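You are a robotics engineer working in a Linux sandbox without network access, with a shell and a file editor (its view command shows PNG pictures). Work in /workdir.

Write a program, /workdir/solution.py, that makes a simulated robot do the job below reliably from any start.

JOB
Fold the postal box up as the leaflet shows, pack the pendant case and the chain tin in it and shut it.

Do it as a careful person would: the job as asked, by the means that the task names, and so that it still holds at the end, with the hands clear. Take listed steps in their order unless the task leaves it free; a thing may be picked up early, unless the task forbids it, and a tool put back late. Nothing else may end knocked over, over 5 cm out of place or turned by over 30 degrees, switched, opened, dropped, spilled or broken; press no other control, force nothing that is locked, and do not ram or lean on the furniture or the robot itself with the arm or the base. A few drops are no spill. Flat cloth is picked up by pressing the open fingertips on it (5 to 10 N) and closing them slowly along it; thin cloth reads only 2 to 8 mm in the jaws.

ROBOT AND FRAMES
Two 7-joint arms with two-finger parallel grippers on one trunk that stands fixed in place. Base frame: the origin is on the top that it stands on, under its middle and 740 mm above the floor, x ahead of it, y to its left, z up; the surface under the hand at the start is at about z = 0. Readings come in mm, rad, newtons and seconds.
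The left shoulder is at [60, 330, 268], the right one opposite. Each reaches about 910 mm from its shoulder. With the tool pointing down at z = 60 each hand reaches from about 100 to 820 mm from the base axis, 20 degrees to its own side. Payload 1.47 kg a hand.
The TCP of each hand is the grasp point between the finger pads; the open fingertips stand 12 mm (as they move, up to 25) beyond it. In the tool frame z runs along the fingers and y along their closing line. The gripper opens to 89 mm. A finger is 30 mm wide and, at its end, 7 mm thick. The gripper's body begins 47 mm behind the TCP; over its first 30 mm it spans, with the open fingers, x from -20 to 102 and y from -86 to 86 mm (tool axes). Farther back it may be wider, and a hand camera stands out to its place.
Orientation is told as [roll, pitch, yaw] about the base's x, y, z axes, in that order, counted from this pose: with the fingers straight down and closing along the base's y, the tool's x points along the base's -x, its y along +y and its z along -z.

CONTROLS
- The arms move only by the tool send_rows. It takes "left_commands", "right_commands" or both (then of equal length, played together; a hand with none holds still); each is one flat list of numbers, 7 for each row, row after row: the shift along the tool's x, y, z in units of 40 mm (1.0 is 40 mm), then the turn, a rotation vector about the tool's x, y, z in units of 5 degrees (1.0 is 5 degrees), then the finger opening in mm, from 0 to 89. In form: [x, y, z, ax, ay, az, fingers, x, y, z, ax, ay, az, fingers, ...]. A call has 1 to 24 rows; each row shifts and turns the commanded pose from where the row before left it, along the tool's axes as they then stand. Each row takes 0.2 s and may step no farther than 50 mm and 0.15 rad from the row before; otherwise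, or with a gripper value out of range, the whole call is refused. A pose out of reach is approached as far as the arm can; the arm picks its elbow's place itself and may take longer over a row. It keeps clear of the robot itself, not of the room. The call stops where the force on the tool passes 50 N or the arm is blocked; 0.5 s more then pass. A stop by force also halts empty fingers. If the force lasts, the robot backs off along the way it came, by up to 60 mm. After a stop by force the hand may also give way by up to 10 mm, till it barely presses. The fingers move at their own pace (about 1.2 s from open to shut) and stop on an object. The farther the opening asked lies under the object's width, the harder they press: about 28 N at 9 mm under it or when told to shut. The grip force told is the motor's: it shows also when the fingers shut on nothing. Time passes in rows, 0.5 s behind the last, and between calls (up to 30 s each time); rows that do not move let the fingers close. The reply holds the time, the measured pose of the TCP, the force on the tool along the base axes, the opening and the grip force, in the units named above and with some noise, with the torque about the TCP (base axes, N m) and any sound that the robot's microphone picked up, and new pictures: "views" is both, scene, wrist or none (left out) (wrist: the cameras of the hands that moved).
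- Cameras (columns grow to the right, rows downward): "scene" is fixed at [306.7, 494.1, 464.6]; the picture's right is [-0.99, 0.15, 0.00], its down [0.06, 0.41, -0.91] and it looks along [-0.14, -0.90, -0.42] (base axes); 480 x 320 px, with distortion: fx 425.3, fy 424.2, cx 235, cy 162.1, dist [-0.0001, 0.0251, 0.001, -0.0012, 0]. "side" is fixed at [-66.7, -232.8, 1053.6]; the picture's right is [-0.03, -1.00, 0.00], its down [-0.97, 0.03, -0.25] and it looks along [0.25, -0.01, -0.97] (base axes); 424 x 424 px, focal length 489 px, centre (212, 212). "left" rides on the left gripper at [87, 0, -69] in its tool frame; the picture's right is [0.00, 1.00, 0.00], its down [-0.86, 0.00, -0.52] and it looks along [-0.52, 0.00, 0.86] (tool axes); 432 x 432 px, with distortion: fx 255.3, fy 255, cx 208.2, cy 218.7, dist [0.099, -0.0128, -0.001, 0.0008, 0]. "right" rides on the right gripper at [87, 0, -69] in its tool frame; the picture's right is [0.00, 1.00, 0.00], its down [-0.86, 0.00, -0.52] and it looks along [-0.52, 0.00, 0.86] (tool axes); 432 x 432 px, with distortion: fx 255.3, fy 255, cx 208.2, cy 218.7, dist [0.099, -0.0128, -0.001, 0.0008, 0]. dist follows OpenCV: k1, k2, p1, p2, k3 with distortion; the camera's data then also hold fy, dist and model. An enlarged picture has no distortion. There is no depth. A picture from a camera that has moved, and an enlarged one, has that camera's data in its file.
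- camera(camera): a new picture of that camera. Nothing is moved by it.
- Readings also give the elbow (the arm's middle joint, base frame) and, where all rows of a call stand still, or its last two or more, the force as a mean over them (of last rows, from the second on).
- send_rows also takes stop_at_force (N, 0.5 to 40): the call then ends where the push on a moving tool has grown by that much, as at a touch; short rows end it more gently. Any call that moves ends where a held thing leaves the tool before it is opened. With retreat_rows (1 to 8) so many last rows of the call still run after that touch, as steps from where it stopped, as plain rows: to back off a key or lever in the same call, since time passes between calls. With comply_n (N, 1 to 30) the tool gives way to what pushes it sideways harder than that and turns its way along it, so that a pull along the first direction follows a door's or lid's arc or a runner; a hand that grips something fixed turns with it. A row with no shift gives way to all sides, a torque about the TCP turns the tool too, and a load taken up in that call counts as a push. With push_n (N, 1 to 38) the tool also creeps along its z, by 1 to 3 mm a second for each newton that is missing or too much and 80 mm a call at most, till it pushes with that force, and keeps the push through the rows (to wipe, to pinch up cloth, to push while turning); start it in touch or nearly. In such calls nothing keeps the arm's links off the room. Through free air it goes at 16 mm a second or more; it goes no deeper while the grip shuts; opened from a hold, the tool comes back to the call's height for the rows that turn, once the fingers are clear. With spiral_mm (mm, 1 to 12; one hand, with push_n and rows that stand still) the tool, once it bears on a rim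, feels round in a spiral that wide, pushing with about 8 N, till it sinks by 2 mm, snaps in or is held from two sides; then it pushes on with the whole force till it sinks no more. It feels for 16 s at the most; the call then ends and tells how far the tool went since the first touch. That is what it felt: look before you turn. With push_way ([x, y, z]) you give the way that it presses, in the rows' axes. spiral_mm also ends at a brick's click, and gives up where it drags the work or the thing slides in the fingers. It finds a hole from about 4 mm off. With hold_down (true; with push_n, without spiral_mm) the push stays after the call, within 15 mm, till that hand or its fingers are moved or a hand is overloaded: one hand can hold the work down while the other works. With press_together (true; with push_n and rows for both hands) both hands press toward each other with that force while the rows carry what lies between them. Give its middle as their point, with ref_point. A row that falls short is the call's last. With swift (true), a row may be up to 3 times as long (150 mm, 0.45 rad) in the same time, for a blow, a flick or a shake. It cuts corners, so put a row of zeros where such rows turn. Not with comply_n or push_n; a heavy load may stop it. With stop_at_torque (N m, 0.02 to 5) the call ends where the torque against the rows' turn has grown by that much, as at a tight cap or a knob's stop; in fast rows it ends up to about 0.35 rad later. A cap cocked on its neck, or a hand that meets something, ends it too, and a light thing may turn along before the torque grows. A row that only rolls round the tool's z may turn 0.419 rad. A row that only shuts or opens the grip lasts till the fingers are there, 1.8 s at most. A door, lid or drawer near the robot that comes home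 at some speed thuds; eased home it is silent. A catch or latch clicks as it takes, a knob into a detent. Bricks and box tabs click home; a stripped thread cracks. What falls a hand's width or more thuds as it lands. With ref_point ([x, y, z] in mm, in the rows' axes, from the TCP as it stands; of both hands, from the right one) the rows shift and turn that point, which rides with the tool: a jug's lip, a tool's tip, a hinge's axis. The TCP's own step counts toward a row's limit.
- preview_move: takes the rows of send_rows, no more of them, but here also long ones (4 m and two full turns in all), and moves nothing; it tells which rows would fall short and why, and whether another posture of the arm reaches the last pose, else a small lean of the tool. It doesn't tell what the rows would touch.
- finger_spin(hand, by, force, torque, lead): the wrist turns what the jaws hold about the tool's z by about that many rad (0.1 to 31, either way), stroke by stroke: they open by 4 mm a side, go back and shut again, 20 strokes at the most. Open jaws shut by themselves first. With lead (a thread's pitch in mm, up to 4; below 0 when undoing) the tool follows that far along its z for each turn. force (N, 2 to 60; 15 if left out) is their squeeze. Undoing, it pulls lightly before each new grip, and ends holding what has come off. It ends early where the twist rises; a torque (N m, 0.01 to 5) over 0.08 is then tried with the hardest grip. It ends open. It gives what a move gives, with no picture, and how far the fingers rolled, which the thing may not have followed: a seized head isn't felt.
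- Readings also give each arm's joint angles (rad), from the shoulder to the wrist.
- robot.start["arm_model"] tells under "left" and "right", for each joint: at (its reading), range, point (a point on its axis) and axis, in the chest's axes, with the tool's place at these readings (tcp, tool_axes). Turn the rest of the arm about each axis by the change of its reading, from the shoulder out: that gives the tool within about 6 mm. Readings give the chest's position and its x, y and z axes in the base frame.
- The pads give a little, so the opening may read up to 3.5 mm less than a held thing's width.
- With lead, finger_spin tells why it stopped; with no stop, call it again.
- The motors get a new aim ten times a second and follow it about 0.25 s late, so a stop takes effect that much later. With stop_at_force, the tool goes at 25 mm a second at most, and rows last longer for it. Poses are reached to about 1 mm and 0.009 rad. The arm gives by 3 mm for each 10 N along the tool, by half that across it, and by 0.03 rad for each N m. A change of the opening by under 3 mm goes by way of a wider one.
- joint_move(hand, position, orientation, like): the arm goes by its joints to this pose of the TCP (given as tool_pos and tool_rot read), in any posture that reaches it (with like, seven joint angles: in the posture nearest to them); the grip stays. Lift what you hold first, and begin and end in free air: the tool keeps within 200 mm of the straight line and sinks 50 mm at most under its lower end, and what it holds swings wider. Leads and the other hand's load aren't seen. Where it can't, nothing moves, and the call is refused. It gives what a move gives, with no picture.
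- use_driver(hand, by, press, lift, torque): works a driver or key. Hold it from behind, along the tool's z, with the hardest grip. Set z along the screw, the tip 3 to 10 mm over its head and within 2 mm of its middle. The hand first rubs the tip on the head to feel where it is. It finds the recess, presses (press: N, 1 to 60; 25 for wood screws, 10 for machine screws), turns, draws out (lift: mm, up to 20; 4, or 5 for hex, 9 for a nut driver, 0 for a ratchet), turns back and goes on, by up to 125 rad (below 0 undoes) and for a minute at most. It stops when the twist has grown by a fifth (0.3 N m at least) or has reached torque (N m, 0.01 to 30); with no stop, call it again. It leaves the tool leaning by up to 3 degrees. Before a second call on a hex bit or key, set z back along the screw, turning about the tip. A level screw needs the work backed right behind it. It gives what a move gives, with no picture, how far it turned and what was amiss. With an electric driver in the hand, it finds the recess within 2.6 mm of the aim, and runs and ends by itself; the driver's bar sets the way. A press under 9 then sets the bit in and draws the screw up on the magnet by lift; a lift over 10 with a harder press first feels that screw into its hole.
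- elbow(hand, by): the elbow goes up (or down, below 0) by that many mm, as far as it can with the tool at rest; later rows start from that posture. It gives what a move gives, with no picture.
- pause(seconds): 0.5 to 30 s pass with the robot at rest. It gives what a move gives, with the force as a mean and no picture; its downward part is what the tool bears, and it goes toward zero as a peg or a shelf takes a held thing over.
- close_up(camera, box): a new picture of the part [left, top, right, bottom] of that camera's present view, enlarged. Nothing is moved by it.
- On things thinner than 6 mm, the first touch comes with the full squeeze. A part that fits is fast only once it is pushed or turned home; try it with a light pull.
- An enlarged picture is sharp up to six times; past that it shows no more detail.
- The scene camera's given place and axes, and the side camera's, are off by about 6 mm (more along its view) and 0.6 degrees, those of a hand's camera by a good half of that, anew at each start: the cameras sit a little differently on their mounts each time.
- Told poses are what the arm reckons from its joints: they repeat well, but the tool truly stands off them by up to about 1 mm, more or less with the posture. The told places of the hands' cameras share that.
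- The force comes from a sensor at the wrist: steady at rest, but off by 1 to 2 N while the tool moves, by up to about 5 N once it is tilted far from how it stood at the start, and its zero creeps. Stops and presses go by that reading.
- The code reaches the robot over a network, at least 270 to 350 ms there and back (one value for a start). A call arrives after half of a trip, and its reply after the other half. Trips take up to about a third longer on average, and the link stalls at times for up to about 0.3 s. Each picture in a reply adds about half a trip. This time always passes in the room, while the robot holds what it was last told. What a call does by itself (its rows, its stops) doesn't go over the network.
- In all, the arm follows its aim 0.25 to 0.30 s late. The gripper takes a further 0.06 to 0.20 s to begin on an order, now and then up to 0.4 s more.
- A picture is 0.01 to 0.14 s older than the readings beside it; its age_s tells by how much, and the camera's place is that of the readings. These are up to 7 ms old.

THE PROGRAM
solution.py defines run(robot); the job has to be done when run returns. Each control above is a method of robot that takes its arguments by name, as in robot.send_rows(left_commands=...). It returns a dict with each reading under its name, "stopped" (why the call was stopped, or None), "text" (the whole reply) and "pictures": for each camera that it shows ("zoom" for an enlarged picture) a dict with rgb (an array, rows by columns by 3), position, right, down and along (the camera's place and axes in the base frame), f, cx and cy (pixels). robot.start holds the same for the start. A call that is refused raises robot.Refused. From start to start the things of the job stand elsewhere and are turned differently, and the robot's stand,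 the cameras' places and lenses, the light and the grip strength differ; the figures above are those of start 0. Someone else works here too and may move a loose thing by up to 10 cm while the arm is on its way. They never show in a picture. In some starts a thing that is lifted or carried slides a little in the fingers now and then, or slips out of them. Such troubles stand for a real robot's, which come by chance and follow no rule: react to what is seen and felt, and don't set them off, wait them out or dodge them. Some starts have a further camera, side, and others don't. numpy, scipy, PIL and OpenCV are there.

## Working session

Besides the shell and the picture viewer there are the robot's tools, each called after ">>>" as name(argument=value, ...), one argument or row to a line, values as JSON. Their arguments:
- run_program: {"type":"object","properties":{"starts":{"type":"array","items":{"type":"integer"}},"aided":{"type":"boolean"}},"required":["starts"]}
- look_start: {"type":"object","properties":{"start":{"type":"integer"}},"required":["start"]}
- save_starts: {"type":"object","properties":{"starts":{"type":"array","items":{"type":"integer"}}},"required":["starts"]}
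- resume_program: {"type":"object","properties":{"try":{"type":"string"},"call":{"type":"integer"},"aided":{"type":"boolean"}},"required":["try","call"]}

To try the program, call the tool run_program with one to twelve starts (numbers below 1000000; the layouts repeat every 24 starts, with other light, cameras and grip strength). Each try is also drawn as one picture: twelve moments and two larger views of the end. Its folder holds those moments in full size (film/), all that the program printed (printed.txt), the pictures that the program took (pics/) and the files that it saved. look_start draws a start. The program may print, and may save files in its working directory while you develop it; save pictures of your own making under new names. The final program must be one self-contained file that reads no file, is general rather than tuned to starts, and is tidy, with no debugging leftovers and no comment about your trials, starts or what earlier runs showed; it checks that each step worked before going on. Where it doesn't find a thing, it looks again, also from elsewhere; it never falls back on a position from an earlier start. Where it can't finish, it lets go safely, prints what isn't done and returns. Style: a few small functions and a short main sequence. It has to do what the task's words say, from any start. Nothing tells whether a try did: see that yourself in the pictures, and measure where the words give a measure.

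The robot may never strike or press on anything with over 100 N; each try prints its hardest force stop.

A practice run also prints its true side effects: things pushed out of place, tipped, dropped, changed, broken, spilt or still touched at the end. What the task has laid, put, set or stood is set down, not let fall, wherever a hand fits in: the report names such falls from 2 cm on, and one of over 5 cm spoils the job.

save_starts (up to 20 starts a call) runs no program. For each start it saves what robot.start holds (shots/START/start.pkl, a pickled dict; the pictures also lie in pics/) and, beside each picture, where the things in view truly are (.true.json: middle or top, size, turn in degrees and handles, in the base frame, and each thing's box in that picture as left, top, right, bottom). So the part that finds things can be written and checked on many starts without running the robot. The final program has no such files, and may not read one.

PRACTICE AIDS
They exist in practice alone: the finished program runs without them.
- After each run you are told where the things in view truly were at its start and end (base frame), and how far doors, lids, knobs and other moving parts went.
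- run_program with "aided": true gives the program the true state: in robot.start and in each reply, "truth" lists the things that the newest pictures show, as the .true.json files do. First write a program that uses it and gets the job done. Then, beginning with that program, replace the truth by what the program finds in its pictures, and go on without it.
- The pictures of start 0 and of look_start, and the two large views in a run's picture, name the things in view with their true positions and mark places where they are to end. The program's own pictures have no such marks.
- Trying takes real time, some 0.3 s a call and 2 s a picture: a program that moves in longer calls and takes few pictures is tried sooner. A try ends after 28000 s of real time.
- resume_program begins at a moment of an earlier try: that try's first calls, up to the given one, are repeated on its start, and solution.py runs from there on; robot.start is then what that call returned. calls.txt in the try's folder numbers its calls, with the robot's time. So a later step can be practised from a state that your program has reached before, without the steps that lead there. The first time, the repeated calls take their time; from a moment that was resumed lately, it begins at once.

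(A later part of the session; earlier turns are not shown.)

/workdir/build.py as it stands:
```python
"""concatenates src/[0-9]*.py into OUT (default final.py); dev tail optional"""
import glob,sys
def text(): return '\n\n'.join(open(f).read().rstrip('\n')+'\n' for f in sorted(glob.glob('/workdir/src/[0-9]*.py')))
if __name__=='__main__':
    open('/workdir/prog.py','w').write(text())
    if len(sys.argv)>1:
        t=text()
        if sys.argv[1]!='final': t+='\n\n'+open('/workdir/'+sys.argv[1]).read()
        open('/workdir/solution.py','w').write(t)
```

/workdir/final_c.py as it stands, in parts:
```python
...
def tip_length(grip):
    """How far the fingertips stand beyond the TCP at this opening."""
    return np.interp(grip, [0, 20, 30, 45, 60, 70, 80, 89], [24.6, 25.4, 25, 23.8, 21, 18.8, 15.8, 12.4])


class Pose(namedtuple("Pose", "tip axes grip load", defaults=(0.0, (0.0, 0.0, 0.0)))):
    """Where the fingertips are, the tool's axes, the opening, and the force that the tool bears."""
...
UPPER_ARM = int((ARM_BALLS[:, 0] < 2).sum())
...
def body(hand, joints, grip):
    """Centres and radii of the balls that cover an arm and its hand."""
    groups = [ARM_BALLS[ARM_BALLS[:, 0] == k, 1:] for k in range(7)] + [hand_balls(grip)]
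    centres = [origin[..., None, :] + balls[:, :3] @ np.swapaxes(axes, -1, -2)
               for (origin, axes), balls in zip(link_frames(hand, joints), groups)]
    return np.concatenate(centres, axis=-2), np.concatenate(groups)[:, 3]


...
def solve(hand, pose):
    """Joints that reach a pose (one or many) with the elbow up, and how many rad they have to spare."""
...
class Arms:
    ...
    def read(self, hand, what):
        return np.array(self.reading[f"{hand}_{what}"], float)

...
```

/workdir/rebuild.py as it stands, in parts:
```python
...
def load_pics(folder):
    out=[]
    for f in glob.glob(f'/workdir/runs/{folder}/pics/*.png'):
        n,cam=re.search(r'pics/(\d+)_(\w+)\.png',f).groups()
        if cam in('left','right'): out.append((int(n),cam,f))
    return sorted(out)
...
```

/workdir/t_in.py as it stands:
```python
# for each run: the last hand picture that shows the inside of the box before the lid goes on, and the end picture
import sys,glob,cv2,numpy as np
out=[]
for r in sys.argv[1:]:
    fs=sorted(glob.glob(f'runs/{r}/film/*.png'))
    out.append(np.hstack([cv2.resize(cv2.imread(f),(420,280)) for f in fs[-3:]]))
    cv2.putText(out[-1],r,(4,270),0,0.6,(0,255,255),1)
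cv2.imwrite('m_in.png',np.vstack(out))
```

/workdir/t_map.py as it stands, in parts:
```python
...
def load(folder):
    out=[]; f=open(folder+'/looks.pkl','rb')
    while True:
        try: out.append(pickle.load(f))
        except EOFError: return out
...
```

```bash
cd /workdir; python3 build.py >/dev/null; cp final_c.py solution.py; cat > t_f.py <<'EOF'
import sys; from prog import *; from rebuild import *
np.set_printoptions(precision=0,suppress=True,linewidth=200)
C=np.array([[0,1,0],[-.86,0,-.52],[-.52,0,.86]]).T
for folder in sys.argv[1:]:
    last=None
    for n,c,f in load_pics(folder):
        if c!='right': continue
        j=json.load(open(f[:-4]+'.json')); A=np.array([j['right'],j['down'],j['along']]).T@np.linalg.inv(C)
        A=Rotation.from_matrix(A).as_matrix(); tcp=j['position']-A@[87,0,-69]
        if last is not None and np.linalg.norm(tcp-last)<3: continue
        last=tcp; q,sp=solve('right',Pose(tcp+A[:,2]*tip_length(0),A)); b=body('right',q,0)
        k=(b[0][UPPER_ARM:,1]-b[1][UPPER_ARM:]).argmin()+UPPER_ARM
        if b[0][k,1]-b[1][k]<-480: print(folder,n,tcp,f'lean {np.degrees(np.arccos(-A[2,2])):.0f}',np.degrees(q),'outer ball',b[0][k],b[1][k])
EOF
OMP_NUM_THREADS=1 python3 t_f.py 063_start244 056_start220; python3 t_in.py 063_start244 063_start240
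```

```text
063_start244 287 [ 290. -198.  274.] lean 0 [ 30. -43.   0. 145.  -0.  78.  53.] outer ball [ -57. -451.  511.] 50.0
063_start244 379 [ 291. -198.  274.] lean 0 [  30.  -43.    0.  145.    0.   78. -115.] outer ball [ -57. -450.  512.] 50.0
063_start244 429 [ 290. -197.  274.] lean 0 [ 30. -43.   0. 145.  -0.  78.  98.] outer ball [ -57. -451.  511.] 50.0
063_start244 560 [195. -90. 277.] lean 1 [ 60. -41.   0. 144.   1.  77.  51.] outer ball [  23. -486.  517.] 50.0
056_start220 260 [ 290. -198.  273.] lean 0 [ 30. -43.   0. 145.   0.  78.  97.] outer ball [ -57. -450.  511.] 50.0
056_start220 396 [ 289. -198.  274.] lean 0 [  30.  -43.    0.  145.    0.   78. -113.] outer ball [ -58. -451.  511.] 50.0
056_start220 447 [ 290. -198.  274.] lean 0 [ 30. -43.   0. 146.   0.  78. 116.] outer ball [ -58. -451.  511.] 50.0
056_start220 582 [195. -90. 279.] lean 1 [ 60. -41.   0. 144.   1.  77.  45.] outer ball [  23. -485.  517.] 50.0
056_start220 586 [205. -96. 277.] lean 1 [ 57. -41.   0. 144.   1.  77.  45.] outer ball [  17. -483.  517.] 50.0
```

View /workdir/runs/063_start244/film.png

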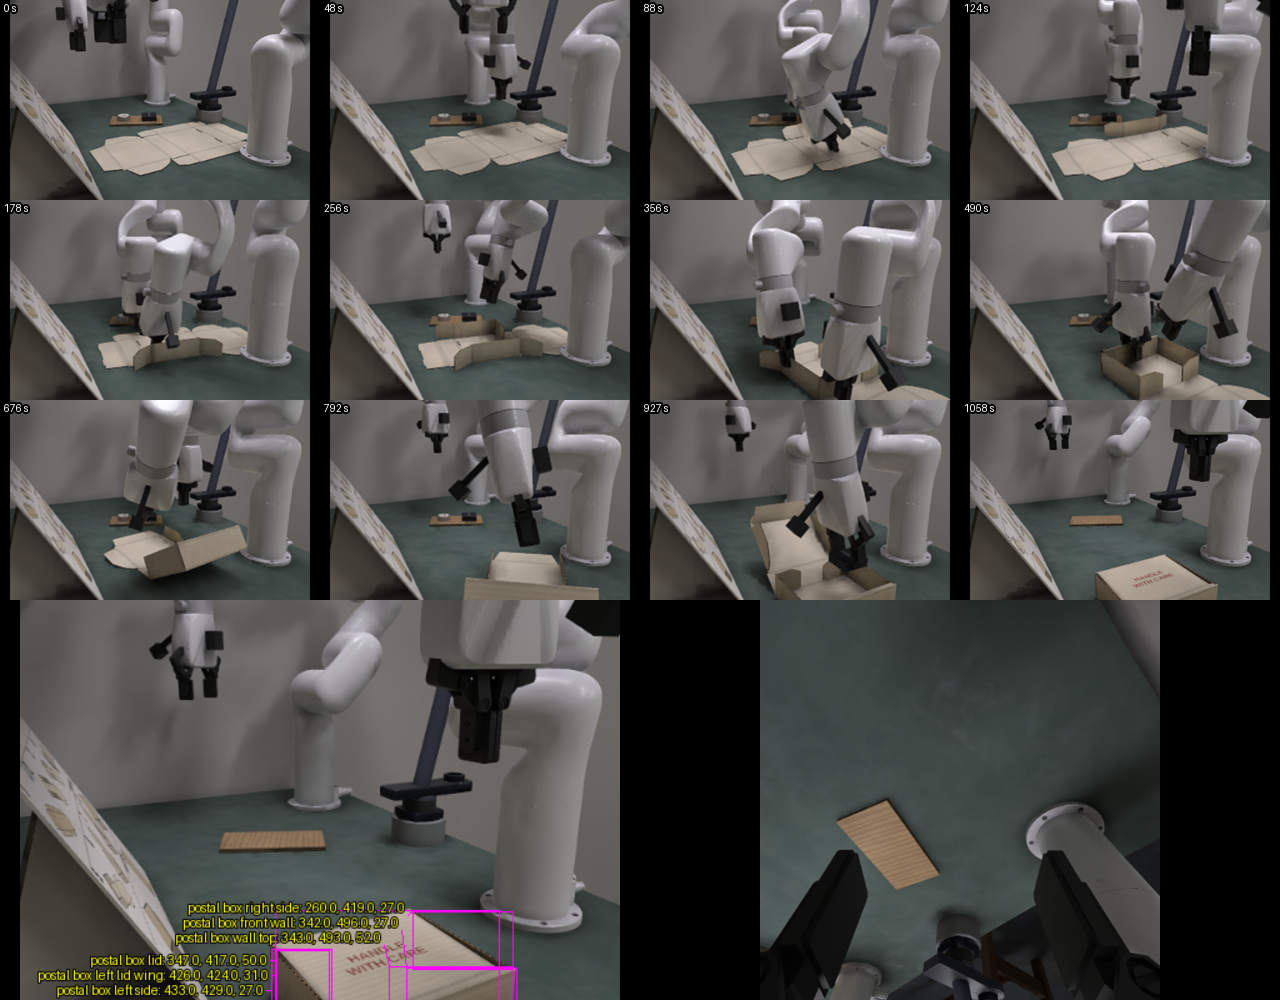

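```bash
cd /workdir && md5sum solution.py final_c.py && wc -l solution.py && python3 -c "import ast;ast.parse(open('solution.py').read());print('parses')" && grep -nE "open\(|pickle|np\.load|imread|imwrite|\.save\(|truth|environ|start [0-9]+|TODO|debug" solution.py | head -20; ls -dt */ | head; ls -dt runs/* 2>/dev/null | head -5
```

```text
ed6a2141c0a5e55760076c2d7f2fa209  solution.py
ed6a2141c0a5e55760076c2d7f2fa209  final_c.py
2178 solution.py
parses
runs/
__pycache__/
src_060/
src_056/
src_052/
shots/
src_049/
src/
src_old/
src_038/
runs/063_start237
runs/063_start246
runs/063_start238
runs/063_start245
runs/063_start240
```

```bash
cd /workdir && for d in runs/063_start*; do echo "== $d"; ls $d | tr '\n' ' '; echo; tail -n 12 $d/printed.txt | cut -c1-220; done 2>/dev/null | head -220
```

```text
== runs/063_start236
calls.txt film film.png pics printed.txt solution.py 
== runs/063_start237
calls.txt film film.png pics printed.txt solution.py 
== runs/063_start238
calls.txt film film.png pics printed.txt solution.py 
anew: there is no free way for the arms
== runs/063_start239
calls.txt film film.png pics printed.txt solution.py 
== runs/063_start240
calls.txt film film.png pics printed.txt solution.py 
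anew: stopped in row 5 (right hand): the force on the tool passed its limit at 50 N (the readings are from after the stop); the commanded pose is now the measured one
== runs/063_start241
calls.txt film film.png pics printed.txt solution.py 
== runs/063_start242
calls.txt film film.png pics printed.txt solution.py 
== runs/063_start243
calls.txt film film.png pics printed.txt solution.py 
== runs/063_start244
calls.txt film film.png pics printed.txt solution.py 
anew: stopped (right hand): the arm was blocked (forearm on something outside); the commanded pose is now the measured one
== runs/063_start245
calls.txt film film.png pics printed.txt solution.py 
== runs/063_start246
calls.txt film film.png pics printed.txt solution.py 
== runs/063_start247
calls.txt film film.png pics printed.txt solution.py 
```

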